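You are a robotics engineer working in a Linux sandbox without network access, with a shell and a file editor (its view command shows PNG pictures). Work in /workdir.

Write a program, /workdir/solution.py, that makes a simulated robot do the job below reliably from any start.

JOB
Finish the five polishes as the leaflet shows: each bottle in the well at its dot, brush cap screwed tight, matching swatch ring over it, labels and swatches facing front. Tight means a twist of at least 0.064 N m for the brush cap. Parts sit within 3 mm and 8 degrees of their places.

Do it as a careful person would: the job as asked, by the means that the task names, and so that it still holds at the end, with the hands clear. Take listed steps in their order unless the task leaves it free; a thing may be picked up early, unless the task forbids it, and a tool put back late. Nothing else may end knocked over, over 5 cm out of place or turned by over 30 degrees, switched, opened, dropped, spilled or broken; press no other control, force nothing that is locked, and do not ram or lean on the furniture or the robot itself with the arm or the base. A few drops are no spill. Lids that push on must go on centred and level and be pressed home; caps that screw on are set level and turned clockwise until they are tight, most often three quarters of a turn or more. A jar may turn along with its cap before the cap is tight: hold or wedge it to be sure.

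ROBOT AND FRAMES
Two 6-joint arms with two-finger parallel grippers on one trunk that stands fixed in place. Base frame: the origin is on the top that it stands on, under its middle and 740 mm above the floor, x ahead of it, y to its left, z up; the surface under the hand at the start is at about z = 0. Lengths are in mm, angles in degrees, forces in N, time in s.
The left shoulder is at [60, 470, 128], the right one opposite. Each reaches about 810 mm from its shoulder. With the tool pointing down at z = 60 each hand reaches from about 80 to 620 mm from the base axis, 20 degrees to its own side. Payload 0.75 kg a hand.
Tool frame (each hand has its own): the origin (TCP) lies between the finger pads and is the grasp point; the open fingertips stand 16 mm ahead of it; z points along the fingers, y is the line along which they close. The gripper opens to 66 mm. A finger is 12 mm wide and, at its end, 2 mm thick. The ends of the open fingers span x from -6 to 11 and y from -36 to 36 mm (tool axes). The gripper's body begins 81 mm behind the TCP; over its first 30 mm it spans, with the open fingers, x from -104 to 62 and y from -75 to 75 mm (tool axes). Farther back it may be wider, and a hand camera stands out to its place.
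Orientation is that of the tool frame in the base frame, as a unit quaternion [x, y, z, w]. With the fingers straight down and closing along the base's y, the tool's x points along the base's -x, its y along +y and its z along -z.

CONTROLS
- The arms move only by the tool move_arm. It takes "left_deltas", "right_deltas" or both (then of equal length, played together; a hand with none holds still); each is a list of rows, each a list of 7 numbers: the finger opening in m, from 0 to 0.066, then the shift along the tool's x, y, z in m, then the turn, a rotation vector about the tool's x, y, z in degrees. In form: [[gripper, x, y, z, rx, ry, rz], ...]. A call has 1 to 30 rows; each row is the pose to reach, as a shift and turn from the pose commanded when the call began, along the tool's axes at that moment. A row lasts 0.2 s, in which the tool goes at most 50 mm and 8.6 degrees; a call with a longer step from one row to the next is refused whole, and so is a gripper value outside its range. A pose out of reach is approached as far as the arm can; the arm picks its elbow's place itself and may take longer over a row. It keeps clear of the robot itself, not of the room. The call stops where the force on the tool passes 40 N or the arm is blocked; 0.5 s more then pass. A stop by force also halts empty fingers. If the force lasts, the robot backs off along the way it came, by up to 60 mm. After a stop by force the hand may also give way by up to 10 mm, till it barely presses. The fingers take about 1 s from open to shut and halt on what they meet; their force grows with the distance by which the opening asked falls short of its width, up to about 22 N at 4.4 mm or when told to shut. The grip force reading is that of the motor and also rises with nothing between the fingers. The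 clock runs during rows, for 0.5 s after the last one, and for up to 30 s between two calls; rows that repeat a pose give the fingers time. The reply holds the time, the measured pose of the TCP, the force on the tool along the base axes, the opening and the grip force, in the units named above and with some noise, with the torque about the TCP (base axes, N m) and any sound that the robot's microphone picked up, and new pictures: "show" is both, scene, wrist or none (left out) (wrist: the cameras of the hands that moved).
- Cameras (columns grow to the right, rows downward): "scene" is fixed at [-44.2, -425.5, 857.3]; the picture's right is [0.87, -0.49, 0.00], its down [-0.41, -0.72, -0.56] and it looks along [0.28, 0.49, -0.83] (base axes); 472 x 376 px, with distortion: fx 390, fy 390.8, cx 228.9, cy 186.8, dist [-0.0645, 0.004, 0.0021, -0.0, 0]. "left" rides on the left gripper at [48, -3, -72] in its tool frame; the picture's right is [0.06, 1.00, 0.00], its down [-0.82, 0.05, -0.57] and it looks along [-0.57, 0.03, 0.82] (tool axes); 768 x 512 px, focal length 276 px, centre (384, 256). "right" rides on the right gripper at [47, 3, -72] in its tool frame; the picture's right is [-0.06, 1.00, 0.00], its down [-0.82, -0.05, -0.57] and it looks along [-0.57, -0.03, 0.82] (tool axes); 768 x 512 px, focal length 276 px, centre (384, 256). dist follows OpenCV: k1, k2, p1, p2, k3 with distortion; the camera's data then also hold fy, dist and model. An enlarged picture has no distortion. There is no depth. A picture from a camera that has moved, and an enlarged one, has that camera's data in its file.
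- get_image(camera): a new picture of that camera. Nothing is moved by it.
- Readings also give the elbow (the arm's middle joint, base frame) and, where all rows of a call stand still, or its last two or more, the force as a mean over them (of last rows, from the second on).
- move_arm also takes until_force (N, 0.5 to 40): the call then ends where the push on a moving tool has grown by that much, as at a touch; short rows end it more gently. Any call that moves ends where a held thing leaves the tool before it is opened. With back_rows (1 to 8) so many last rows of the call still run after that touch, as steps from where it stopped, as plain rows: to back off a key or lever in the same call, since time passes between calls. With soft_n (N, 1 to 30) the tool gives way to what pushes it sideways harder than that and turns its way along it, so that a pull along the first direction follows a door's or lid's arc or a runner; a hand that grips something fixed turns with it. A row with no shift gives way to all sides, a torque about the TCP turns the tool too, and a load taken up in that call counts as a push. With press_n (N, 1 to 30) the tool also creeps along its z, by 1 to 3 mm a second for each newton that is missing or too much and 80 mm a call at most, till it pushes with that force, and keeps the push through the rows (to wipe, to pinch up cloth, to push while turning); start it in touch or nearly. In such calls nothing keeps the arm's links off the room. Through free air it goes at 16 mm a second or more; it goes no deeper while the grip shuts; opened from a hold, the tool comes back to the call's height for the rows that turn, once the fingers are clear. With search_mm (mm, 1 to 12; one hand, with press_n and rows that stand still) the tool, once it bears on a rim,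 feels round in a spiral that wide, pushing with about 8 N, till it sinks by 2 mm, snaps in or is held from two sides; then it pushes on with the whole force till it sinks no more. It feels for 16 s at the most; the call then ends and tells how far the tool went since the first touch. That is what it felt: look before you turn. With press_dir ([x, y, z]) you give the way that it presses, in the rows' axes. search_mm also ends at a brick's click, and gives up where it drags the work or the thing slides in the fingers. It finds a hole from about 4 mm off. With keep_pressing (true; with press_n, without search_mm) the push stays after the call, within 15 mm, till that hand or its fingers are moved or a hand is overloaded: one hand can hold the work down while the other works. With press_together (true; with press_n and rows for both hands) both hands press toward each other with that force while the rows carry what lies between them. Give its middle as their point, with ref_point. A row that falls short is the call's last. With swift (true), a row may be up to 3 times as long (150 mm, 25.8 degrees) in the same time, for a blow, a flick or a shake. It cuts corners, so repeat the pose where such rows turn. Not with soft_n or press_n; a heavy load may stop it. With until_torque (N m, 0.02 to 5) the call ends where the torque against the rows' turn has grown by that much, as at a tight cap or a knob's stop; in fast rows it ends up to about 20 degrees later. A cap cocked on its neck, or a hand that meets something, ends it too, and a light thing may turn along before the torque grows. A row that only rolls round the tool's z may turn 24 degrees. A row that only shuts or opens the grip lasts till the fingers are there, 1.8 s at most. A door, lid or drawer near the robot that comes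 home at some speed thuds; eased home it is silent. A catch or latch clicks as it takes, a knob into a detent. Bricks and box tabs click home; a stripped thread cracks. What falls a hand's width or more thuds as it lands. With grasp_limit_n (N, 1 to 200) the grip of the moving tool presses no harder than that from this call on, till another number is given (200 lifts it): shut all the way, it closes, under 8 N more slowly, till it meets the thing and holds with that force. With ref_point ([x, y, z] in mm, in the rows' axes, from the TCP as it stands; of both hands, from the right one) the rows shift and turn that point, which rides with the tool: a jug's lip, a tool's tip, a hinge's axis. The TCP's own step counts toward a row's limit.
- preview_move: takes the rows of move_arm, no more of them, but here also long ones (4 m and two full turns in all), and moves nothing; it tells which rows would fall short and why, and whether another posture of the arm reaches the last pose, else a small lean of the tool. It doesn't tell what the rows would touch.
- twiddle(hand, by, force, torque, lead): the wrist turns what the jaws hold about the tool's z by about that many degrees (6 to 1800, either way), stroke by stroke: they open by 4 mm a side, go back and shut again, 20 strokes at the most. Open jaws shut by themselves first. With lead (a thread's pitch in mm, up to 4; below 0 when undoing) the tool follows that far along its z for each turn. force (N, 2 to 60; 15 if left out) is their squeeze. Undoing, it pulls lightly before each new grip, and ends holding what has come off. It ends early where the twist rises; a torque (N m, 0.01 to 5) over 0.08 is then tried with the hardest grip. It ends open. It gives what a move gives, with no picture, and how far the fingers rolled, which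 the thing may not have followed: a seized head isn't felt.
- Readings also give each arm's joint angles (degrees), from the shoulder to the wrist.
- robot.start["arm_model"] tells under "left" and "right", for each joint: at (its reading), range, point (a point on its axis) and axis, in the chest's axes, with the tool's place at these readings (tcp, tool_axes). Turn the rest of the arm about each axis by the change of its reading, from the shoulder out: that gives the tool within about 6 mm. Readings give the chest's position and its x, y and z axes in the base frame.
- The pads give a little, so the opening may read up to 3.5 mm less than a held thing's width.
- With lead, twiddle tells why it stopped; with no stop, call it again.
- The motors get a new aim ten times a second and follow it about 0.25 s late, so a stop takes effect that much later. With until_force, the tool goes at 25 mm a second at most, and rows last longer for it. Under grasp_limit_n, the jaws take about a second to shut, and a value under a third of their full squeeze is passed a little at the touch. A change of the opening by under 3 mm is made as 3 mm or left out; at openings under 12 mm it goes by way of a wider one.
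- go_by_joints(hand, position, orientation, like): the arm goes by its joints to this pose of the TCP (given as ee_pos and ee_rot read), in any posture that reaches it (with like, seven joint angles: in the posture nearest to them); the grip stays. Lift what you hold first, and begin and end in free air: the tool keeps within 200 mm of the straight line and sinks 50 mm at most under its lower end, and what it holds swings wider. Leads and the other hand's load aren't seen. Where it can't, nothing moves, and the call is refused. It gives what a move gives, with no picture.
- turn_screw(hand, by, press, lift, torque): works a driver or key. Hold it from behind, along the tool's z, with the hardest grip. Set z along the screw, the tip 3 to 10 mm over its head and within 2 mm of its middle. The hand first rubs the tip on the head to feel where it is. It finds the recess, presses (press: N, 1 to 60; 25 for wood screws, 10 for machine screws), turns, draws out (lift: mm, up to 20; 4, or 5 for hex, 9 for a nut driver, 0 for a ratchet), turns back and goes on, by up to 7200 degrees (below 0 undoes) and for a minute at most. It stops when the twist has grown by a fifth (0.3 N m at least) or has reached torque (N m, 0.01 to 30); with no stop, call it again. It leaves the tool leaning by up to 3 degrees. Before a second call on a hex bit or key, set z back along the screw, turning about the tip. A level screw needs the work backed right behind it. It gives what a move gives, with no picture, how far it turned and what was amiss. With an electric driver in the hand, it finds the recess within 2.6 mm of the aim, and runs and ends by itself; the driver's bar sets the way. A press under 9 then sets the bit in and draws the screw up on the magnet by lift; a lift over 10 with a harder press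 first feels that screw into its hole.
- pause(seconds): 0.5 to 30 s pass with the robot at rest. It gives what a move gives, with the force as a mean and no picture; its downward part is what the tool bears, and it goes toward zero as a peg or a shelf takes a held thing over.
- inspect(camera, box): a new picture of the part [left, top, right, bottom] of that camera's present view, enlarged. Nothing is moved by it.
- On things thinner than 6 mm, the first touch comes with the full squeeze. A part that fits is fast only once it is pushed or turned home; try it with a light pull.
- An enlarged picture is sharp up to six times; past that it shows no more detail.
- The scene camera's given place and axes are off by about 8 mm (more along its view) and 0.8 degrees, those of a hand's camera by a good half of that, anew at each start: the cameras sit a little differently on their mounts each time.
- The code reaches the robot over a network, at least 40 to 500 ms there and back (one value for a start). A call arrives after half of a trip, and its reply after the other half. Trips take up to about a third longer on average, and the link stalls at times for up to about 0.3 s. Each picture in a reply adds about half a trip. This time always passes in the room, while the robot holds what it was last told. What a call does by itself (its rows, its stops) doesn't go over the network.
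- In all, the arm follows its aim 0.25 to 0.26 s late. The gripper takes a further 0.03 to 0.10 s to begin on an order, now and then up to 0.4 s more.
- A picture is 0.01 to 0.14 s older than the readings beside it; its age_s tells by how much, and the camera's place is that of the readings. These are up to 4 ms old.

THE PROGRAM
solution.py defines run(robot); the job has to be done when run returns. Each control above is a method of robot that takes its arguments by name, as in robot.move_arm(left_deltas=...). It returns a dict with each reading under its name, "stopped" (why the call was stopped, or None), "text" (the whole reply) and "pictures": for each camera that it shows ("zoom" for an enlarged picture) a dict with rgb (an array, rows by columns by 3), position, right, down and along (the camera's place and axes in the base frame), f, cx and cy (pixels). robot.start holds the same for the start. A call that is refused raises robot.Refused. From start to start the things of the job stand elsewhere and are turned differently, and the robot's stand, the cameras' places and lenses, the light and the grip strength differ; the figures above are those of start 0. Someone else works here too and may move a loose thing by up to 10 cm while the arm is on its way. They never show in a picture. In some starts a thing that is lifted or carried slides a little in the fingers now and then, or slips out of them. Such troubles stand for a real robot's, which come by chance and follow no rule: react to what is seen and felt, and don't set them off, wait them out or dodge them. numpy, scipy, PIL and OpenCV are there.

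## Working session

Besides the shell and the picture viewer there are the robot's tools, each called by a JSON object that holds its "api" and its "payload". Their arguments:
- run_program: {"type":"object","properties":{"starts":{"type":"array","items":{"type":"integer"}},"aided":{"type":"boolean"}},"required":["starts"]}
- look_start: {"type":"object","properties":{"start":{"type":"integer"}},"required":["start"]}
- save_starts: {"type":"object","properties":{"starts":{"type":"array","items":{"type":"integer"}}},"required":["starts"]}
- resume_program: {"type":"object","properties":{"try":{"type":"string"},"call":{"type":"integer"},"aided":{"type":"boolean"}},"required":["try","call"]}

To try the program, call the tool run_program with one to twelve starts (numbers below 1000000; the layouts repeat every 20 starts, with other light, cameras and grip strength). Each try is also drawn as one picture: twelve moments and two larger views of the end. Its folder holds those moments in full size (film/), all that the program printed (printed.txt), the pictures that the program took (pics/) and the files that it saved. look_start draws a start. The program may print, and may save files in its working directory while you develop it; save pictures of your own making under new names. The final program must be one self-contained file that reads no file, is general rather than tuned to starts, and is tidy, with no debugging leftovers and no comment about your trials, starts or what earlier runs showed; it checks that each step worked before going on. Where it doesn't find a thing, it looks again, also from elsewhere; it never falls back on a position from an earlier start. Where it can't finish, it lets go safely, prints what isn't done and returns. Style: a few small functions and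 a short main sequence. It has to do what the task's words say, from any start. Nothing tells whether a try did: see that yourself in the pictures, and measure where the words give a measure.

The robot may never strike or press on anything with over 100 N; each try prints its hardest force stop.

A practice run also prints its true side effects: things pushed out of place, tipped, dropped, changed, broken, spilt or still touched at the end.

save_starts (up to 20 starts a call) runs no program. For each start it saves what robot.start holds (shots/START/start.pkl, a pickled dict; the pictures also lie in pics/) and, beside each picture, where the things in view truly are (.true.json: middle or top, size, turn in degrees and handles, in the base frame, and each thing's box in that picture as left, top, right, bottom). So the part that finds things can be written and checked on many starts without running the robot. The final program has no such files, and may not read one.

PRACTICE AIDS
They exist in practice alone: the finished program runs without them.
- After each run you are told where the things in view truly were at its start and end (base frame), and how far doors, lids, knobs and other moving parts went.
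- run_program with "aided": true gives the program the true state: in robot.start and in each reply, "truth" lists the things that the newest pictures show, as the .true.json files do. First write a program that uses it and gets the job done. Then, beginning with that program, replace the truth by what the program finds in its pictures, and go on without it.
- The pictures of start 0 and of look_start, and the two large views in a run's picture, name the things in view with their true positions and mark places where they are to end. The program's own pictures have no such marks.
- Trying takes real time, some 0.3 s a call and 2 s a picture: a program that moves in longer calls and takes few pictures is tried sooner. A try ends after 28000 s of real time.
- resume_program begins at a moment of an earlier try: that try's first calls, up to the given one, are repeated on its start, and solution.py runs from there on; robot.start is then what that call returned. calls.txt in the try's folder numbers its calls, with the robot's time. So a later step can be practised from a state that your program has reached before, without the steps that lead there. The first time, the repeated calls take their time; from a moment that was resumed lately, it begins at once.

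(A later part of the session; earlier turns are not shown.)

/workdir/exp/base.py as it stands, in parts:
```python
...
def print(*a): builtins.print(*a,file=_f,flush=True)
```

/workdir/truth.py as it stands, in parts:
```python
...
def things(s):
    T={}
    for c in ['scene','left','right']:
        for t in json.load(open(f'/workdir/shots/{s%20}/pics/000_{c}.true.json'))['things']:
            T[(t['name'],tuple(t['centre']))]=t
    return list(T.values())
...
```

```bash
cd /workdir && cat src/d_bench.py src/e_job.py src/z_dbg.py
```

```text
# ---------------------------------------------------------------- the bench and what stands on it

BOARD, HOLDER = 6, 38
SURE = .6


class Part:
    def __init__(self, shape, colour):
        self.shape, self.colour, self.pose = shape, colour, None
        self.placed = self.front_known = False

    def __str__(self):
        return f"{self.colour} {self.shape.name}"


def box(pose, corners):
    low, high = np.min(corners, axis=0), np.max(corners, axis=0)
    return inv(pose @ frame((low + high) / 2)), (high - low) / 2


def grasp(shape, turn, lean, pad=None):
    """The tool's pose in the frame of the part that it holds. It leans toward the side of its camera."""
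    tool = spin(turn) @ DOWN @ frame(turn=(0, -lean, 0)) @ frame(np.negative(pad or shape.pad))
    return raised(tool, shape.tips - put(tool, Fingers.corners(0)[1:3])[:, 2].min())


class Bench:
    def __init__(self, robot):
        self.robot, self.rack = robot, None
        self.left, self.right = self.arms = Arm(robot, "left"), Arm(robot, "right")
        self.bottles = [Part(Bottle, colour) for colour in Rack.colours]
        self.rings = [Part(Ring, colour) for colour in Rack.colours]
        self.caps = [Part(Cap, "gold") for _ in Rack.colours]
        self.parts = self.bottles + self.caps + self.rings
        self.holder = None

    def obstacles(self, apart_from=None):
        """Boxes round the camera pole, the arms' stands, the leaflet behind the rack and everything seen."""
        boxes = [box(np.eye(4), [(-45, -45, 0), (45, 45, 900)])]
        boxes += [box(frame(arm.chain.shoulder), [(-60, -60, -130), (60, 60, 60)]) for arm in self.arms]
        if self.rack is not None:
            foot = max(385, put(self.rack, Rack.wells)[:, 0].max() + 70)
            boxes += [box(frame((foot, self.rack[1, 3], 0), (0, 20, 0)), [(0, -260, 0), (150, 260, 285)]),
                      box(self.rack, [Rack.half * (-1, -1, 0), Rack.half])]
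        return boxes + [box(part.pose, solid) for part in self.parts if part.pose is not None and part is not apart_from
                        for solid in part.shape.solids]

    def strain(self, arm, tool, opening, boxes, load=None):
        """What speaks against the hand's going there: tight joints and little room. Infinite if it can't."""
        leeway = min(arm.leeway(tool), arm.leeway(arm.aloft(tool, load)))
        if leeway < 0:
            return np.inf
        points = put(tool, Fingers.bulk(opening))
        room = min((abs(put(into, points)) - half).max(1).min() for into, half in boxes)
        return np.inf if room < -2 else max(0, 14 - leeway) + 3 * max(0, 7 - room)

    def plan(self, part, goal):
        """The easiest way to take the part to the goal in one grasp, as (strain, arm, grasp, goal); or None."""
        shape, boxes, ways = part.shape, self.obstacles(part), []
        for arm, lean in [(arm, lean) for arm in self.arms for lean in shape.leans]:
            holds = {turn: grasp(shape, turn, lean) for turn in shape.turns}
            picks = {turn: self.strain(arm, part.pose @ hold, shape.width + 12, boxes, put(inv(hold), shape.corners))
                     for turn, hold in holds.items()}
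            ends = {turn: self.strain(arm, goal @ hold, shape.width + 8, boxes, put(inv(hold), shape.corners))
                    for turn, hold in holds.items()}
            ways += [(picks[a] + ends[b] + .4 * lean + abs(yaw_of(goal @ spin(b - a) @ inv(part.pose))) / 60,
                      arm, holds[a], goal @ spin(b - a))
                     for a in holds for b in holds if (a == b or shape is Cap) and picks[a] + ends[b] < np.inf]
        for way in sorted(ways, key=lambda way: way[0])[:60]:
            _, arm, hold, end = way
            load = put(inv(hold), shape.corners)
            if arm.route(arm.aloft(part.pose @ hold, load), arm.aloft(end @ hold, load)):
                return way
        return None

    def park(self, arm):
        rest = frame((250, 400 * arm.sign, 210)) @ DOWN
        if norm((arm.pose - rest)[:3, 3]) > 30:
            arm.travel(rest)

    def take_turn(self, arm):
        """Gets the other arm out of this one's way."""
        other = self.right if arm is self.left else self.left
        if other.pose[1, 3] * other.sign < 290:
            self.park(other)

    def look_at(self, arm, point, height, yaws=(0, 45, -45, 90, -90), lean=0):
        """A view of the point from above, with the first of these yaws that the hand has room for; or None."""
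        arm.opening = Fingers.open
        boxes = self.obstacles()
        for yaw in yaws:
            tool = frame(point, (0, 0, yaw)) @ DOWN @ frame(turn=(0, -lean, 0)) @ frame((0, 0, -height))
            tool = arm.within_reach(tool)
            if self.strain(arm, tool, Fingers.open, boxes) < 20:
                self.take_turn(arm)
                arm.travel(tool)
                return arm.look()
        return None

    def find_rack(self, arm):
        """Searches the middle of the table. Gives (joints, view, rack's pose)."""
        for y, x in grid((60, 150, 0), (280, 350, 210)):
            view = self.look_at(arm, (x, y * arm.sign, 0), 260)
            rack, fit = spot_rack(view) if view else (None, 0)
            if fit > SURE:
                return arm.q, view, rack
        raise Stuck("the rack is nowhere to be seen")

    def calibrate(self, arm):
        """Looks at the rack from several sides, which tells where hand and camera truly are."""
        sightings = [self.find_rack(arm)]
        rack = sightings[0][2] if self.rack is None else self.rack
        near_end = min(put(rack, [(-45, 0, 0), (45, 0, 0)]), key=lambda point: -point[1] * arm.sign) * (1, 1, 0)
        for height, yaw, lean in ((150, 0, 0), (125, -55, 0), (140, 50, 0), (130, 0, 20), (180, -25, 10), (180, 25, 0)):
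            view = self.look_at(arm, near_end + (12, 0, 0), height, [yaw * arm.sign], lean)
            if view:
                pose, fit = spot_rack(view)
                DBG.note('rack', fit)  #DBG
                sightings.append((arm.q, view, pose if fit > .75 else None))
            if sum(pose is not None for _, _, pose in sightings) == 5:
                break
        rack = arm.calibrate(sightings)
        if self.rack is None:
            self.rack = rack
        arm.stand = self.rack @ inv(rack) @ arm.stand
        DBG.note('calibrated', arm.side, arm.errors, (arm.mount - arm.given_mount)[:3, 3], offset(np.eye(4), arm.stand), rack[:2, 3], yaw_of(rack))  #DBG

    def note_parts(self, view, parts):
        """Enters those of the parts that the view shows standing."""
        for part in [part for part in parts if part.shape is not Cap and part.pose is None]:
            for pose, fit in spot(view, part.shape, part.colour, frame((0, 0, BOARD)))[:1]:
                if fit > SURE:
                    part.pose = pose
        missing = [part for part in parts if part.shape is Cap and part.pose is None]
        for pose, fit in spot(view, Cap, "gold", frame((0, 0, HOLDER))) if missing else []:
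            others = [norm((part.pose - pose)[:2, 3]) for part in self.parts if part.pose is not None]
            if missing and fit > SURE and min(others, default=99) > 15:
                missing.pop(0).pose = pose
        for part in parts:
            if part.shape is Bottle and part.pose is not None and not part.front_known:
                self.note_label(view, part)

    def note_label(self, view, bottle):
        pose, fit = track(view, Bottle, bottle.colour, [bottle.pose], 4)
        for turn in (0, 90, 180, 270) if fit > SURE else ():
            if (label_share(view, pose @ spin(turn)) or 0) > .55:
                bottle.pose, bottle.front_known = pose @ spin(turn), True

    def survey(self, arm, parts):
        """Looks over the arm's side of the table till all these parts are found."""
        for y, x in grid((300, 200, 400), (240, 320, 400))[:6]:
            if all(part.pose is not None for part in parts):
                break
            view = self.look_at(arm, (x, y * arm.sign, 0), 210)
            if view:
                self.note_parts(view, parts)
        DBG.parts(parts)  #DBG

    def read_label(self, arm, bottle):
        """Looks at the bottle's faces in turn till one shows the label."""
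        for turn in (0, 90, 180, 270):
            if bottle.front_known:
                return
            yaw = yaw_of(bottle.pose) + turn
            point = put(frame(bottle.pose[:3, 3], (0, 0, yaw)), (-25, 0, 0))
            view = self.look_at(arm, point, 115, (yaw, yaw + 30, yaw - 30))
            if view:
                self.note_parts(view, self.bottles)


# ---------------------------------------------------------------- handling

def in_hand(arm, view, part, hold):
    """Where the part sits in the fingers, as the tool's pose in its frame; None if it isn't there."""
    clear, view.clear = view.clear, np.ones_like(view.clear)
    expected = arm.pose @ inv(hold)
    pad = arm.pose @ frame(part.shape.pad)
    poses = [pad @ frame(turn=(0, pitch, 0)) @ inv(pad) @ expected for pitch in span(12, 3)]
    shifts = grid(span(6, 1), [0], span(8, 1)) @ pad[:3, :3].T
    pose = match(view, part.shape, poses, shifts, view.paint(part.colour))
    pose, fit = refine(view, part.shape, pose, (1, 1, 1, 2, 2, 2))
    view.clear = clear
    view.hide(put(pose, part.shape.corners))
    DBG.fit(view, part.shape, pose, fit, -99)  #DBG
    DBG.note('in hand', part, fit, offset(expected, pose))  #DBG
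    return inv(pose) @ arm.pose


def pick(bench, arm, part, hold):
    shape = part.shape
    bench.take_turn(arm)
    arm.opening = Fingers.open
    arm.travel(raised(part.pose @ hold, 42))
    view = arm.look()
    pose, fit = track(view, shape, part.colour, [part.pose @ spin(a) for a in ((0,) if shape is Cap else (0, -6, 6))], 8)
    DBG.note('pick', part, fit, offset(part.pose, pose))  #DBG
    if fit < SURE:
        part.pose = None
        return False
    part.pose = pose
    arm.opening = shape.width + 14
    arm.shift(raised(pose @ hold, 12), 10)
    arm.settle(raised(pose @ hold, 12), 1.5)
    arm.shift(pose @ hold, 4)
    arm.settle(pose @ hold, .8)
    arm.grip(0)
    DBG.note('gap', arm.gap, offset(pose @ hold, arm.pose))  #DBG
    if abs(arm.gap - shape.width + 1.3) > 2.5:
        arm.grip(shape.width + 14)
        return False
    arm.load = put(inv(hold), shape.corners)
    arm.shift(raised(arm.pose, 35), 6)
    return True


def lower(arm, tool, entry, point):
    arm.settle(raised(tool, entry + 3), .6, point)
    arm.shift(raised(tool, -2), 3, touching=True)
    for attempt in range(3):
        miss = put(arm.pose, point) - put(tool, point)
        DBG.note('lowered', miss, offset(tool, arm.pose)[3:], arm.reply[arm.side + '_force'])  #DBG
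        if miss[2] < 1.5:
            break
        DBG.snap(arm)  #DBG
        return miss[2]
    return miss[2]


def release(arm, part):
    arm.grip(part.shape.width + 10)
    arm.load = None
    arm.shift(arm.within_reach(raised(arm.pose, 42)), 8)


def place(bench, arm, part, hold, goal, entry, sight=None):
    tool = raised(goal @ hold, entry + 12)
    if part.shape is not Bottle and sight:
        back = tool[:3, 0] * (1, 1, 0)
        tool = frame(-back / norm(back) * 20 * max(0, 1 - tilt_of(tool @ DOWN) / 35)) @ tool
    arm.travel(arm.within_reach(tool))
    view = arm.look()
    hold = in_hand(arm, view, part, hold)
    if sight:
        seen = sight(view)
        goal = seen @ spin(yaw_of(inv(seen) @ goal)) if part.shape is Cap else seen
    left = lower(arm, goal @ hold, entry, put(inv(hold), (0, 0, 0)))
    part.pose = arm.pose @ inv(hold)
    release(arm, part)
    arm.grip(Fingers.open)
    view = arm.look()
    pose, fit = track(view, part.shape, part.colour, [part.pose], 5, (3, 3, 3, 3, 3, 3), 21 if sight else -9)
    DBG.note('placed', part, fit, offset(goal, pose))  #DBG
    part.pose = pose


def relay_spot(bench, part):
    x = np.clip(bench.rack[0, 3] - 100, 130, 200)
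    return frame((x, 0, 0), (0, 0, -90))


def bring(bench, part, goal, entry, sight):
    for attempt in range(4):
        if part.pose is None:
            return
        way, direct = bench.plan(part, goal), True
        if way is None:
            way, direct = bench.plan(part, relay_spot(bench, part)), False
        cost, arm, hold, end = way
        DBG.note('PLAN', part, direct, cost, arm.side, 'lean', tilt_of(hold @ DOWN), arm.joints(part.pose @ hold), arm.joints(end @ hold))  #DBG
        if not pick(bench, arm, part, hold):
            continue
        place(bench, arm, part, hold, end, entry if direct else 0, sight if direct else None)
        if direct:
            part.placed = True
            return


def see_rack(bench, view):
    pose = match(view, Rack, [bench.rack @ spin(a) for a in (0, -1, 1)], grid(span(4, 1), span(4, 1), [0]))
    pose, fit = refine(view, Rack, pose, (3, 3, 2, .5, .5, 2))
    DBG.fit(view, Rack, pose, fit, -9)  #DBG
    DBG.note('rack', fit, offset(bench.rack, pose))  #DBG
    return pose


def see_bottle(view, bottle):
    pose, fit = track(view, Bottle, bottle.colour, [bottle.pose], 5, floor=21)
    DBG.note('bottle', fit, offset(bottle.pose, pose))  #DBG
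    return pose


def see_cap(view, cap, bottle):
    pose, fit = track(view, Cap, "gold", [cap.pose], 5)
    DBG.note('cap', fit, offset(cap.pose, pose))  #DBG
    return pose


def screw(bench, cap, bottle):
    arm = min(bench.arms, key=lambda arm: norm(arm.chain.shoulder - bottle.pose[:3, 3]))
    bench.take_turn(arm)
    axis = frame(cap.pose[:3, 3], (0, 0, yaw_of(bottle.pose)))
    boxes = bench.obstacles(cap)
    holds = [grasp(Cap, turn, 0, (0, 0, 6)) for turn in Cap.turns]
    hold = min(holds, key=lambda hold: abs(arm.joints(axis @ hold)[5]) + abs(yaw_of(axis @ hold @ DOWN)))
    arm.opening = Fingers.open
    arm.travel(arm.within_reach(raised(axis @ hold, 40)))
    view = arm.look()
    pose = see_cap(view, cap, bottle)
    base = see_bottle(view, bottle)
    DBG.note('cap on bottle', offset(base, pose))  #DBG
    axis = frame(put(pose, (0, 0, 20)) - (0, 0, 20), (0, 0, yaw_of(bottle.pose)))
    arm.opening = 30
    arm.shift(arm.within_reach(axis @ hold), 6)
    arm.settle(arm.within_reach(axis @ hold), .7)
    for _ in range(2):
        arm.read(bench.robot.twiddle(hand=arm.side, by=720, force=15, torque=.1, lead=3))
        DBG.note('twiddle', arm.reply['stopped'], arm.reply['text'][:300], offset(axis @ hold, arm.pose), arm.gap)  #DBG
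    arm.lag = arm.chain.play(arm.q)[0]
    arm.grip(40)
    arm.shift(arm.within_reach(raised(arm.pose, 40)), 8)
    arm.grip(66)
    view = arm.look()
    cap.pose = see_cap(view, cap, bottle)
    DBG.note('cap on bottle', offset(see_bottle(view, bottle), cap.pose))  #DBG


def run(robot):
    bench = Bench(robot)
    DBG.bench = bench  #DBG
    for arm in (bench.right, bench.left):
        bench.calibrate(arm)
    bench.survey(bench.left, bench.bottles)
    order = sorted(range(5), key=lambda i: put(bench.rack, Rack.wells[i])[1])
    for i in order:
        bottle = bench.bottles[i]
        bench.read_label(bench.left, bottle)
        bring(bench, bottle, bench.rack @ frame(Rack.wells[i]), 13, lambda view: see_rack(bench, view) @ frame(Rack.wells[i]))
    bench.survey(bench.right, bench.caps + bench.rings)
    for i in order[::-1][::2]:
        bottle = bench.bottles[i]
        loose = [cap for cap in bench.caps if cap.pose is not None and not cap.placed]
        cap = max(loose, key=lambda cap: cap.pose[1, 3])
        seat = frame((0, 0, 39))
        bring(bench, cap, bottle.pose @ seat, 36, lambda view: see_bottle(view, bottle) @ seat)
        screw(bench, cap, bottle)
        bring(bench, bench.rings[i], frame(bottle.pose[:3, 3] + (0, 0, 36), (0, 0, yaw_of(bench.rack))), 36,
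              lambda view: frame(np.r_[put(see_cap(view, cap, bottle), (0, 0, 34))[:2], 44], (0, 0, yaw_of(bench.rack))))
    for arm in bench.arms:
        bench.park(arm)


import pickle, time, traceback
np.set_printoptions(precision=2, suppress=True, linewidth=200)
class DBG:
    f = open('log.txt', 'w'); views = []; moves = []; last = None; im = None; bench = None; t = 0; calls = 0
    def note(*a):
        print('%4.0f c%d v%d' % (DBG.t, DBG.calls, len(DBG.views) - 1), *[('%.2f' % x if isinstance(x, (float, np.floating)) else x) for x in a], file=DBG.f, flush=True)
    def parts(ps):
        for p in ps: DBG.note(' ', p, None if p.pose is None else (p.pose[:3, 3].round(), round(yaw_of(p.pose)), round(tilt_of(p.pose)), p.front_known))
    def move(arm, before, aim, aims, q, touching):
        DBG.t = arm.reply['t']
        DBG.moves.append(dict(side=arm.side, before=before, aim=aim, aims=np.array(aims), goal=q, q=arm.q, touching=touching, t=DBG.t, stopped=arm.reply['stopped'], load=arm.load is not None, F=arm.reply[arm.side + '_force']))
        if arm.reply['stopped']: DBG.note('STOPPED', arm.side, arm.reply['stopped'])
    def flush():
        if DBG.last is not None: cv2.imwrite('v%03d.jpg' % (len(DBG.views) - 1), DBG.im, [cv2.IMWRITE_JPEG_QUALITY, 88])
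    def view(arm, view):
        DBG.flush(); DBG.last = view; DBG.im = view.rgb[..., ::-1].copy()
        DBG.views.append(dict(side=arm.side, camera=view.camera, tool=arm.pose, gap=arm.gap, call=DBG.calls, q=arm.q))
    def snap(arm): arm.look()
    def fit(view, shape, pose, fit, floor):
        if view is not DBG.last or fit < .4: return
        uv = view.trace(pose, visible_edges(view, shape, pose, floor))[0]
        for u in uv[(abs(uv) < 2000).all(1)]: cv2.circle(DBG.im, tuple(int(a * 8) for a in u), 4, (0, 255, 0) if fit > .6 else (255, 128, 0), -1, cv2.LINE_AA, 3)
class Counted:
    def __init__(s, r): s.r = r; s.start = r.start; s.Refused = r.Refused
    def __getattr__(s, n):
        def call(**k):
            out = getattr(s.r, n)(**k); DBG.calls += 1; DBG.t = out.get('t', DBG.t); return out
        return call
_run = run
def run(robot):
    try: _run(Counted(robot))
    except Exception: DBG.note(traceback.format_exc()); print(traceback.format_exc()[-600:])
    DBG.flush(); DBG.note('END'); pickle.dump(dict(views=DBG.views, moves=DBG.moves), open('log.pkl', 'wb'))
```

```bash
cd /workdir && ls exp runs view | head -80; cat exp/peck_body.py; cat exp/mk_peck.py; cat truth.py; cat mont.py
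```

```text
exp:
base.py
e1.py
e11.py
e12.py
e14.py
e2.py
e3.py
e4.py
e5.py
kin.py
mk_peck.py
peck_body.py

runs:
002_start1
003_start2
004_start2
005_start2
005_start5
006_start2
007_start5
008_start1
008_start12
008_start17
008_start4
009_start24
009_start42
009_start5
010_start104
010_start105
010_start112
011_start105
012_start105
013_start104
014_start5
015_start104
016_start104
017_start104
018_start104

view:
a.png
b.png
m.png
p.png
r.png
scenes.png
def _run(robot):
    v=S['v']; side=v['side']
    arm=Arm.__new__(Arm); arm.robot=robot; arm.side=side; arm.sign=-1
    arm.chain=Chain({'arm_model':S['model'],'chest position':S['chest']},side)
    arm.errors=np.array(S['errors']); arm.stand=v['tool']@inv(arm.chain.pose(v['q']+arm.errors)); arm.mount=inv(v['tool'])@v['camera']
    arm.opening=0; arm.load=None
    r=robot.get_image(camera=side); arm.read(robot.start)
    arm.given_mount=inv(arm.chain.pose(arm.q))@camera_of(r['pictures'][side]); arm.aim=S['aim']; arm.trim=np.zeros(6)
    lean=tilt_of(arm.pose@DOWN)
    base=frame(-np.array(S['miss']))@arm.pose      # rim at 78
    at=lambda rim,dx=0,dy=0: frame((dx,dy,rim-78))@base
    point=put(inv(grasp(Cap,0,round(lean/5)*5)),(0,0,0))
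    def state(tag):
        DBG.note(tag,put(arm.pose,point)-put(at(0),point),offset(base,arm.pose)[3:],arm.reply[side+'_force'])
    def truth():
        r=robot.get_image(camera=side); p=put(arm.pose,point)
        arm.q=arm.chain.joints(camera_of(r['pictures'][side])@inv(arm.given_mount))
        DBG.views.append(dict(side=side,camera=arm.pose@arm.mount,tool=arm.pose,gap=arm.gap,call=DBG.calls,q=arm.q))
        th=[th for th in r['truth'] if ('cap' in th['name'] or 'polish' in th['name']) and norm(np.array(th['centre'][:2])-p[:2])<25]
        DBG.note('      ',[(t['centre'],t['tilt']) for t in th])
        return abs(th[0]['centre'][2]-th[1]['centre'][2])
    def zoom():
        v=View({'rgb':np.zeros((8,8,3),'u1'),'f':276,'cx':384,'cy':256},arm.pose@arm.mount)
        u,w=v.pixels(put(arm.pose,point)); w=w+5
        r=robot.inspect(camera=side,box=[int(u-128),int(w-85),int(u+128),int(w+85)]); p=r['pictures']['zoom']
        arm.q=arm.chain.joints(camera_of(p)@inv(arm.given_mount))
        DBG.views.append(dict(side=side,camera=arm.pose@arm.mount,tool=arm.pose,gap=arm.gap,call=DBG.calls,q=arm.q,zoom=p))
    arm.shift(at(60,-1.3),3); arm.settle(at(60,-1.3),1.2,point)
    dx,dy=.3,0
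    arm.shift(at(52,dx,dy),3); arm.settle(at(52,dx,dy),1.2,point)
    arm.dip(point,put(at(47,dx,dy),point),6); state('peck'); zoom(); h=truth()
    def wrist(dx,dy):
        t=put(at(0,dx,dy),point)
        r=least_squares(lambda s:(put(arm.posed(arm.q+(0,0,0,*s,0)),point)-t)[:2],np.zeros(2)).x
        return arm.posed(arm.q+(0,0,0,*r,0))
    for path in ([(.3,y) for y in np.linspace(0,1.5,5)],[(.3,y) for y in np.linspace(1.5,-1.5,8)],[(.3,y) for y in np.linspace(-1.5,0,5)],[(x,0) for x in np.linspace(.3,-.5,4)],[(x,0) for x in np.linspace(-.5,-1.3,4)],[(x,0) for x in np.linspace(-1.3,-2.1,4)],[(x,0) for x in np.linspace(-2.1,-3,4)],
                 [(-1.4+r*np.cos(a),r*np.sin(a)) for a,r in zip(np.arange(26)*.6,np.linspace(2,.3,26))]):
        arm.follow([wrist(*p) for p in path],touching=True); state('slid to %.1f %.1f'%path[-1]); zoom(); h=truth()
        if h<25: break
    arm.shift(at(39,-1.4,0),2,touching=True); state('home'); zoom(); truth()
import pickle, sys, re, numpy as np, base64
run, view_i, errors, miss = sys.argv[1], int(sys.argv[2]), eval(sys.argv[3]), eval(sys.argv[4])
src=''.join(open(f'src/{n}.py').read() for n in ('a_shapes','b_vision','c_arm','d_bench','e_job','z_dbg'))
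log=pickle.load(open(f'runs/{run}/log.pkl','rb')); v=log['views'][view_i]
start=pickle.load(open('shots/%d/start.pkl'%(int(run.split('start')[1])%20),'rb'))
m=[m for m in log['moves'] if m['side']==v['side'] and m['t']<float(sys.argv[5])][-1]
state=dict(aim=m['aims'][-1],way=eval(sys.argv[6]),v=v,errors=errors,miss=miss,model=start['arm_model'],chest=start['chest position'])
src+='''
import base64
S=pickle.loads(base64.b64decode(%r))
'''%base64.b64encode(pickle.dumps(state)).decode()
src+=open('exp/peck_body.py').read()
open('solution.py','w').write(src)
import json,numpy as np
def things(s):
    T={}
    for c in ['scene','left','right']:
        for t in json.load(open(f'/workdir/shots/{s%20}/pics/000_{c}.true.json'))['things']:
            T[(t['name'],tuple(t['centre']))]=t
    return list(T.values())
if __name__=='__main__':
    for s in range(20):
        r=[t for t in things(s) if 'rack' in t['name']][0]
        a=np.radians(r['yaw']); u=np.array([np.cos(a),np.sin(a)]); v=np.array([-u[1],u[0]])
        W=np.array([np.array(r['centre'][:2])+u*58*k+v*9 for k in range(-2,3)]); W=W[np.argsort(-W[:,1])]
        print(s,r['centre'],r['yaw'],'L',np.linalg.norm(W-[60,470],axis=1).round(),'R',np.linalg.norm(W-[60,-470],axis=1).round())
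import sys,cv2,numpy as np
def mont(files,cols,w,out,labels=None):
    ims=[]
    for i,f in enumerate(files):
        im=cv2.imread(f) if isinstance(f,str) else f
        h=int(im.shape[0]*w/im.shape[1]); im=cv2.resize(im,(w,h),interpolation=cv2.INTER_AREA if w<im.shape[1] else cv2.INTER_CUBIC)
        cv2.putText(im,str(labels[i] if labels else i),(4,16),0,0.55,(0,255,0),2)
        ims.append(im)
    H=max(i.shape[0] for i in ims)
    ims=[cv2.copyMakeBorder(i,0,H-i.shape[0],0,0,0) for i in ims]
    while len(ims)%cols: ims.append(np.zeros_like(ims[0]))
    cv2.imwrite(out,np.vstack([np.hstack(ims[i:i+cols]) for i in range(0,len(ims),cols)]))
if __name__=='__main__':
    import os
    fs=sys.argv[4:]
    mont(fs,int(sys.argv[2]),int(sys.argv[3]),sys.argv[1],[os.path.basename(f)[:-4] for f in fs])
```

View /workdir/start0/pics/000_scene.png

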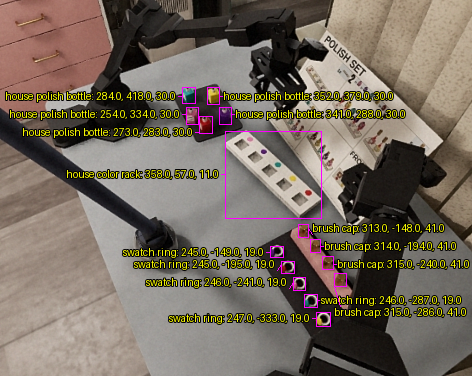

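```bash
cd /workdir && python3 truth.py; python3 - <<'E'
from truth import things
for s in (0,1,3,8):
    print(s)
    for t in things(s): print('  ',{k:v for k,v in t.items() if k not in('box',)})
E
```

```text
0 [358.0, 57.0, 11.0] 100.0 L [403. 453. 505. 559. 613.] R [694. 646. 600. 556. 515.]
1 [311.0, 48.0, 11.0] -93.0 L [406. 450. 496. 545. 595.] R [687. 633. 579. 527. 475.]
2 [340.0, -64.0, 11.0] -91.0 L [509. 558. 607. 658. 711.] R [597. 547. 498. 452. 408.]
3 [284.0, 47.0, 11.0] -79.0 L [373. 427. 481. 537. 593.] R [667. 617. 569. 522. 478.]
4 [226.0, 19.0, 11.0] 87.0 L [372. 424. 477. 531. 586.] R [627. 570. 514. 458. 403.]
5 [300.0, 39.0, 11.0] -83.0 L [393. 444. 497. 551. 605.] R [668. 617. 568. 520. 475.]
6 [367.0, 47.0, 11.0] 95.0 L [422. 469. 518. 569. 621.] R [694. 644. 596. 550. 505.]
7 [400.0, 6.0, 11.0] 85.0 L [487. 527. 569. 615. 662.] R [684. 631. 580. 531. 483.]
8 [285.0, 40.0, 11.0] -96.0 L [400. 444. 490. 539. 590.] R [671. 615. 560. 506. 452.]
9 [336.0, 67.0, 11.0] -94.0 L [411. 451. 494. 540. 589.] R [715. 661. 607. 555. 504.]
10 [313.0, 59.0, 11.0] -72.0 L [374. 429. 485. 541. 598.] R [681. 635. 593. 553. 516.]
11 [273.0, 50.0, 11.0] -96.0 L [385. 429. 476. 525. 576.] R [676. 620. 565. 509. 455.]
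12 [328.0, -14.0, 11.0] -82.0 L [451. 503. 557. 611. 666.] R [629. 581. 535. 491. 451.]
13 [336.0, 41.0, 11.0] -88.0 L [420. 466. 515. 565. 617.] R [687. 636. 585. 537. 490.]
14 [373.0, -57.0, 11.0] -87.0 L [518. 567. 617. 669. 721.] R [616. 569. 524. 482. 443.]
15 [322.0, 63.0, 11.0] -75.0 L [379. 432. 487. 542. 598.] R [691. 644. 600. 558. 519.]
16 [324.0, -60.0, 11.0] 90.0 L [486. 536. 588. 641. 695.] R [585. 533. 483. 435. 389.]
17 [352.0, -22.0, 11.0] -91.0 L [483. 529. 577. 627. 678.] R [640. 589. 540. 492. 447.]
18 [296.0, 63.0, 11.0] -98.0 L [393. 433. 476. 522. 571.] R [697. 641. 585. 530. 476.]
19 [339.0, 62.0, 11.0] -104.0 L [434. 465. 501. 541. 584.] R [716. 659. 603. 547. 491.]
0
   {'name': 'house color rack', 'centre': [358.0, 57.0, 11.0], 'size': [300.0, 77.0, 21.0], 'yaw': 100.0, 'tilt': 0, 'foot_top_z': [0.0, 21.0]}
   {'name': 'house polish bottle', 'centre': [284.0, 418.0, 30.0], 'size': [30.0, 30.0, 47.0], 'yaw': -89.0, 'tilt': 0, 'foot_top_z': [6.0, 53.0]}
   {'name': 'house polish bottle', 'centre': [254.0, 334.0, 30.0], 'size': [30.0, 30.0, 47.0], 'yaw': -39.0, 'tilt': 0, 'foot_top_z': [6.0, 53.0]}
   {'name': 'house polish bottle', 'centre': [273.0, 283.0, 30.0], 'size': [30.0, 30.0, 47.0], 'yaw': -92.0, 'tilt': 0, 'foot_top_z': [6.0, 53.0]}
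   {'name': 'house polish bottle', 'centre': [352.0, 379.0, 30.0], 'size': [30.0, 30.0, 47.0], 'yaw': -100.0, 'tilt': 0, 'foot_top_z': [6.0, 53.0]}
   {'name': 'house polish bottle', 'centre': [341.0, 288.0, 30.0], 'size': [30.0, 30.0, 47.0], 'yaw': 80.0, 'tilt': 0, 'foot_top_z': [6.0, 53.0]}
   {'name': 'swatch ring', 'centre': [245.0, -149.0, 19.0], 'size': [27.0, 31.0, 26.0], 'yaw': -89.0, 'tilt': 0, 'foot_top_z': [6.0, 32.0]}
   {'name': 'swatch ring', 'centre': [245.0, -195.0, 19.0], 'size': [27.0, 31.0, 26.0], 'yaw': -89.0, 'tilt': 0, 'foot_top_z': [6.0, 32.0]}
   {'name': 'swatch ring', 'centre': [246.0, -241.0, 19.0], 'size': [27.0, 31.0, 26.0], 'yaw': -89.0, 'tilt': 0, 'foot_top_z': [6.0, 32.0]}
   {'name': 'swatch ring', 'centre': [246.0, -287.0, 19.0], 'size': [27.0, 31.0, 26.0], 'yaw': -89.0, 'tilt': 0, 'foot_top_z': [6.0, 32.0]}
   {'name': 'swatch ring', 'centre': [247.0, -333.0, 19.0], 'size': [27.0, 31.0, 26.0], 'yaw': -89.0, 'tilt': 0, 'foot_top_z': [6.0, 32.0]}
   {'name': 'brush cap', 'centre': [313.0, -148.0, 41.0], 'size': [18.0, 18.0, 62.0], 'yaw': -89.0, 'tilt': 0, 'foot_top_z': [10.0, 72.0]}
   {'name': 'brush cap', 'centre': [314.0, -194.0, 41.0], 'size': [18.0, 18.0, 62.0], 'yaw': -89.0, 'tilt': 0, 'foot_top_z': [10.0, 72.0]}
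   {'name': 'brush cap', 'centre': [315.0, -240.0, 41.0], 'size': [18.0, 18.0, 62.0], 'yaw': -89.0, 'tilt': 0, 'foot_top_z': [10.0, 72.0]}
   {'name': 'brush cap', 'centre': [315.0, -286.0, 41.0], 'size': [18.0, 18.0, 62.0], 'yaw': -89.0, 'tilt': 0, 'foot_top_z': [10.0, 72.0]}
   {'name': 'brush cap', 'centre': [316.0, -332.0, 41.0], 'size': [18.0, 18.0, 62.0], 'yaw': -89.0, 'tilt': 0, 'foot_top_z': [10.0, 72.0]}
1
   {'name': 'house color rack', 'centre': [311.0, 48.0, 11.0], 'size': [300.0, 77.0, 21.0], 'yaw': -93.0, 'tilt': 0, 'foot_top_z': [0.0, 21.0]}
   {'name': 'house polish bottle', 'centre': [266.0, 421.0, 30.0], 'size': [30.0, 30.0, 47.0], 'yaw': -87.0, 'tilt': 0, 'foot_top_z': [6.0, 53.0]}
   {'name': 'house polish bottle', 'centre': [260.0, 353.0, 30.0], 'size': [30.0, 30.0, 47.0], 'yaw': -101.0, 'tilt': 0, 'foot_top_z': [6.0, 53.0]}
   {'name': 'house polish bottle', 'centre': [251.0, 267.0, 30.0], 'size': [30.0, 30.0, 47.0], 'yaw': -139.0, 'tilt': 0, 'foot_top_z': [6.0, 53.0]}
   {'name': 'house polish bottle', 'centre': [335.0, 384.0, 30.0], 'size': [30.0, 30.0, 47.0], 'yaw': -98.0, 'tilt': 0, 'foot_top_z': [6.0, 53.0]}
   {'name': 'house polish bottle', 'centre': [349.0, 311.0, 30.0], 'size': [30.0, 30.0, 47.0], 'yaw': -162.0, 'tilt': 0, 'foot_top_z': [6.0, 53.0]}
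   {'name': 'swatch ring', 'centre': [243.0, -164.0, 19.0], 'size': [27.0, 31.0, 26.0], 'yaw': -90.0, 'tilt': 0, 'foot_top_z': [6.0, 32.0]}
   {'name': 'swatch ring', 'centre': [243.0, -210.0, 19.0], 'size': [27.0, 31.0, 26.0], 'yaw': -90.0, 'tilt': 0, 'foot_top_z': [6.0, 32.0]}
   {'name': 'swatch ring', 'centre': [243.0, -256.0, 19.0], 'size': [27.0, 31.0, 26.0], 'yaw': -90.0, 'tilt': 0, 'foot_top_z': [6.0, 32.0]}
   {'name': 'swatch ring', 'centre': [243.0, -302.0, 19.0], 'size': [27.0, 31.0, 26.0], 'yaw': -90.0, 'tilt': 0, 'foot_top_z': [6.0, 32.0]}
   {'name': 'swatch ring', 'centre': [244.0, -362.0, 19.0], 'size': [27.0, 31.0, 26.0], 'yaw': 77.0, 'tilt': 0, 'foot_top_z': [6.0, 32.0]}
   {'name': 'brush cap', 'centre': [312.0, -165.0, 41.0], 'size': [18.0, 18.0, 62.0], 'yaw': -90.0, 'tilt': 0, 'foot_top_z': [10.0, 72.0]}
   {'name': 'brush cap', 'centre': [312.0, -211.0, 41.0], 'size': [18.0, 18.0, 62.0], 'yaw': -90.0, 'tilt': 0, 'foot_top_z': [10.0, 72.0]}
   {'name': 'brush cap', 'centre': [312.0, -257.0, 41.0], 'size': [18.0, 18.0, 62.0], 'yaw': -90.0, 'tilt': 0, 'foot_top_z': [10.0, 72.0]}
   {'name': 'brush cap', 'centre': [285.0, -310.0, 15.0], 'size': [18.0, 18.0, 62.0], 'yaw': 86.0, 'tilt': 91, 'foot_top_z': [6.0, 24.0]}
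   {'name': 'brush cap', 'centre': [312.0, -349.0, 41.0], 'size': [18.0, 18.0, 62.0], 'yaw': -90.0, 'tilt': 0, 'foot_top_z': [10.0, 72.0]}
3
   {'name': 'house color rack', 'centre': [284.0, 47.0, 11.0], 'size': [300.0, 77.0, 21.0], 'yaw': -79.0, 'tilt': 0, 'foot_top_z': [0.0, 21.0]}
   {'name': 'house polish bottle', 'centre': [248.0, 398.0, 30.0], 'size': [30.0, 30.0, 47.0], 'yaw': 22.0, 'tilt': 0, 'foot_top_z': [6.0, 53.0]}
   {'name': 'house polish bottle', 'centre': [256.0, 351.0, 30.0], 'size': [30.0, 30.0, 47.0], 'yaw': -91.0, 'tilt': 0, 'foot_top_z': [6.0, 53.0]}
   {'name': 'house polish bottle', 'centre': [267.0, 284.0, 30.0], 'size': [30.0, 30.0, 47.0], 'yaw': -80.0, 'tilt': 0, 'foot_top_z': [6.0, 53.0]}
   {'name': 'house polish bottle', 'centre': [324.0, 395.0, 30.0], 'size': [30.0, 30.0, 47.0], 'yaw': -88.0, 'tilt': 0, 'foot_top_z': [6.0, 53.0]}
   {'name': 'house polish bottle', 'centre': [332.0, 324.0, 30.0], 'size': [30.0, 30.0, 47.0], 'yaw': -74.0, 'tilt': 0, 'foot_top_z': [6.0, 53.0]}
   {'name': 'swatch ring', 'centre': [257.0, -166.0, 19.0], 'size': [27.0, 31.0, 26.0], 'yaw': -93.0, 'tilt': 0, 'foot_top_z': [6.0, 32.0]}
   {'name': 'swatch ring', 'centre': [255.0, -212.0, 19.0], 'size': [27.0, 31.0, 26.0], 'yaw': -93.0, 'tilt': 0, 'foot_top_z': [6.0, 32.0]}
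   {'name': 'swatch ring', 'centre': [253.0, -258.0, 19.0], 'size': [27.0, 31.0, 26.0], 'yaw': -93.0, 'tilt': 0, 'foot_top_z': [6.0, 32.0]}
   {'name': 'swatch ring', 'centre': [251.0, -304.0, 19.0], 'size': [27.0, 31.0, 26.0], 'yaw': -93.0, 'tilt': 0, 'foot_top_z': [6.0, 32.0]}
   {'name': 'swatch ring', 'centre': [243.0, -364.0, 19.0], 'size': [27.0, 31.0, 26.0], 'yaw': 176.0, 'tilt': 0, 'foot_top_z': [6.0, 32.0]}
   {'name': 'brush cap', 'centre': [326.0, -169.0, 41.0], 'size': [18.0, 18.0, 62.0], 'yaw': -93.0, 'tilt': 0, 'foot_top_z': [10.0, 72.0]}
   {'name': 'brush cap', 'centre': [324.0, -215.0, 41.0], 'size': [18.0, 18.0, 62.0], 'yaw': -93.0, 'tilt': 0, 'foot_top_z': [10.0, 72.0]}
   {'name': 'brush cap', 'centre': [348.0, -277.0, 15.0], 'size': [18.0, 18.0, 62.0], 'yaw': 93.0, 'tilt': 91, 'foot_top_z': [6.0, 24.0]}
   {'name': 'brush cap', 'centre': [320.0, -307.0, 41.0], 'size': [18.0, 18.0, 62.0], 'yaw': -93.0, 'tilt': 0, 'foot_top_z': [10.0, 72.0]}
   {'name': 'brush cap', 'centre': [318.0, -353.0, 41.0], 'size': [18.0, 18.0, 62.0], 'yaw': -93.0, 'tilt': 0, 'foot_top_z': [10.0, 72.0]}
8
   {'name': 'house color rack', 'centre': [285.0, 40.0, 11.0], 'size': [300.0, 77.0, 21.0], 'yaw': -96.0, 'tilt': 0, 'foot_top_z': [0.0, 21.0]}
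   {'name': 'house polish bottle', 'centre': [258.0, 363.0, 30.0], 'size': [30.0, 30.0, 47.0], 'yaw': -103.0, 'tilt': 0, 'foot_top_z': [6.0, 53.0]}
   {'name': 'house polish bottle', 'centre': [255.0, 295.0, 30.0], 'size': [30.0, 30.0, 47.0], 'yaw': -92.0, 'tilt': 0, 'foot_top_z': [6.0, 53.0]}
   {'name': 'house polish bottle', 'centre': [334.0, 391.0, 30.0], 'size': [30.0, 30.0, 47.0], 'yaw': -100.0, 'tilt': 0, 'foot_top_z': [6.0, 53.0]}
   {'name': 'house polish bottle', 'centre': [338.0, 335.0, 30.0], 'size': [30.0, 30.0, 47.0], 'yaw': 124.0, 'tilt': 0, 'foot_top_z': [6.0, 53.0]}
   {'name': 'swatch ring', 'centre': [261.0, -168.0, 19.0], 'size': [27.0, 31.0, 26.0], 'yaw': -90.0, 'tilt': 0, 'foot_top_z': [6.0, 32.0]}
   {'name': 'swatch ring', 'centre': [261.0, -214.0, 19.0], 'size': [27.0, 31.0, 26.0], 'yaw': -90.0, 'tilt': 0, 'foot_top_z': [6.0, 32.0]}
   {'name': 'swatch ring', 'centre': [261.0, -260.0, 19.0], 'size': [27.0, 31.0, 26.0], 'yaw': -90.0, 'tilt': 0, 'foot_top_z': [6.0, 32.0]}
   {'name': 'swatch ring', 'centre': [261.0, -306.0, 19.0], 'size': [27.0, 31.0, 26.0], 'yaw': -90.0, 'tilt': 0, 'foot_top_z': [6.0, 32.0]}
   {'name': 'swatch ring', 'centre': [261.0, -352.0, 19.0], 'size': [27.0, 31.0, 26.0], 'yaw': -90.0, 'tilt': 0, 'foot_top_z': [6.0, 32.0]}
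   {'name': 'brush cap', 'centre': [357.0, -161.0, 15.0], 'size': [18.0, 18.0, 62.0], 'yaw': 10.0, 'tilt': 91, 'foot_top_z': [3.0, 26.0]}
   {'name': 'brush cap', 'centre': [330.0, -214.0, 41.0], 'size': [18.0, 18.0, 62.0], 'yaw': -90.0, 'tilt': 0, 'foot_top_z': [10.0, 72.0]}
   {'name': 'brush cap', 'centre': [330.0, -260.0, 41.0], 'size': [18.0, 18.0, 62.0], 'yaw': -90.0, 'tilt': 0, 'foot_top_z': [10.0, 72.0]}
   {'name': 'brush cap', 'centre': [330.0, -306.0, 41.0], 'size': [18.0, 18.0, 62.0], 'yaw': -90.0, 'tilt': 0, 'foot_top_z': [10.0, 72.0]}
   {'name': 'brush cap', 'centre': [330.0, -352.0, 41.0], 'size': [18.0, 18.0, 62.0], 'yaw': -90.0, 'tilt': 0, 'foot_top_z': [10.0, 72.0]}
   {'name': 'polish set leaflet', 'centre': [502.0, 72.0, 133.0], 'size': [420.0, 193.0, 265.0], 'yaw': -91.0, 'tilt': 0, 'foot_top_z': [0.0, 265.0]}
```

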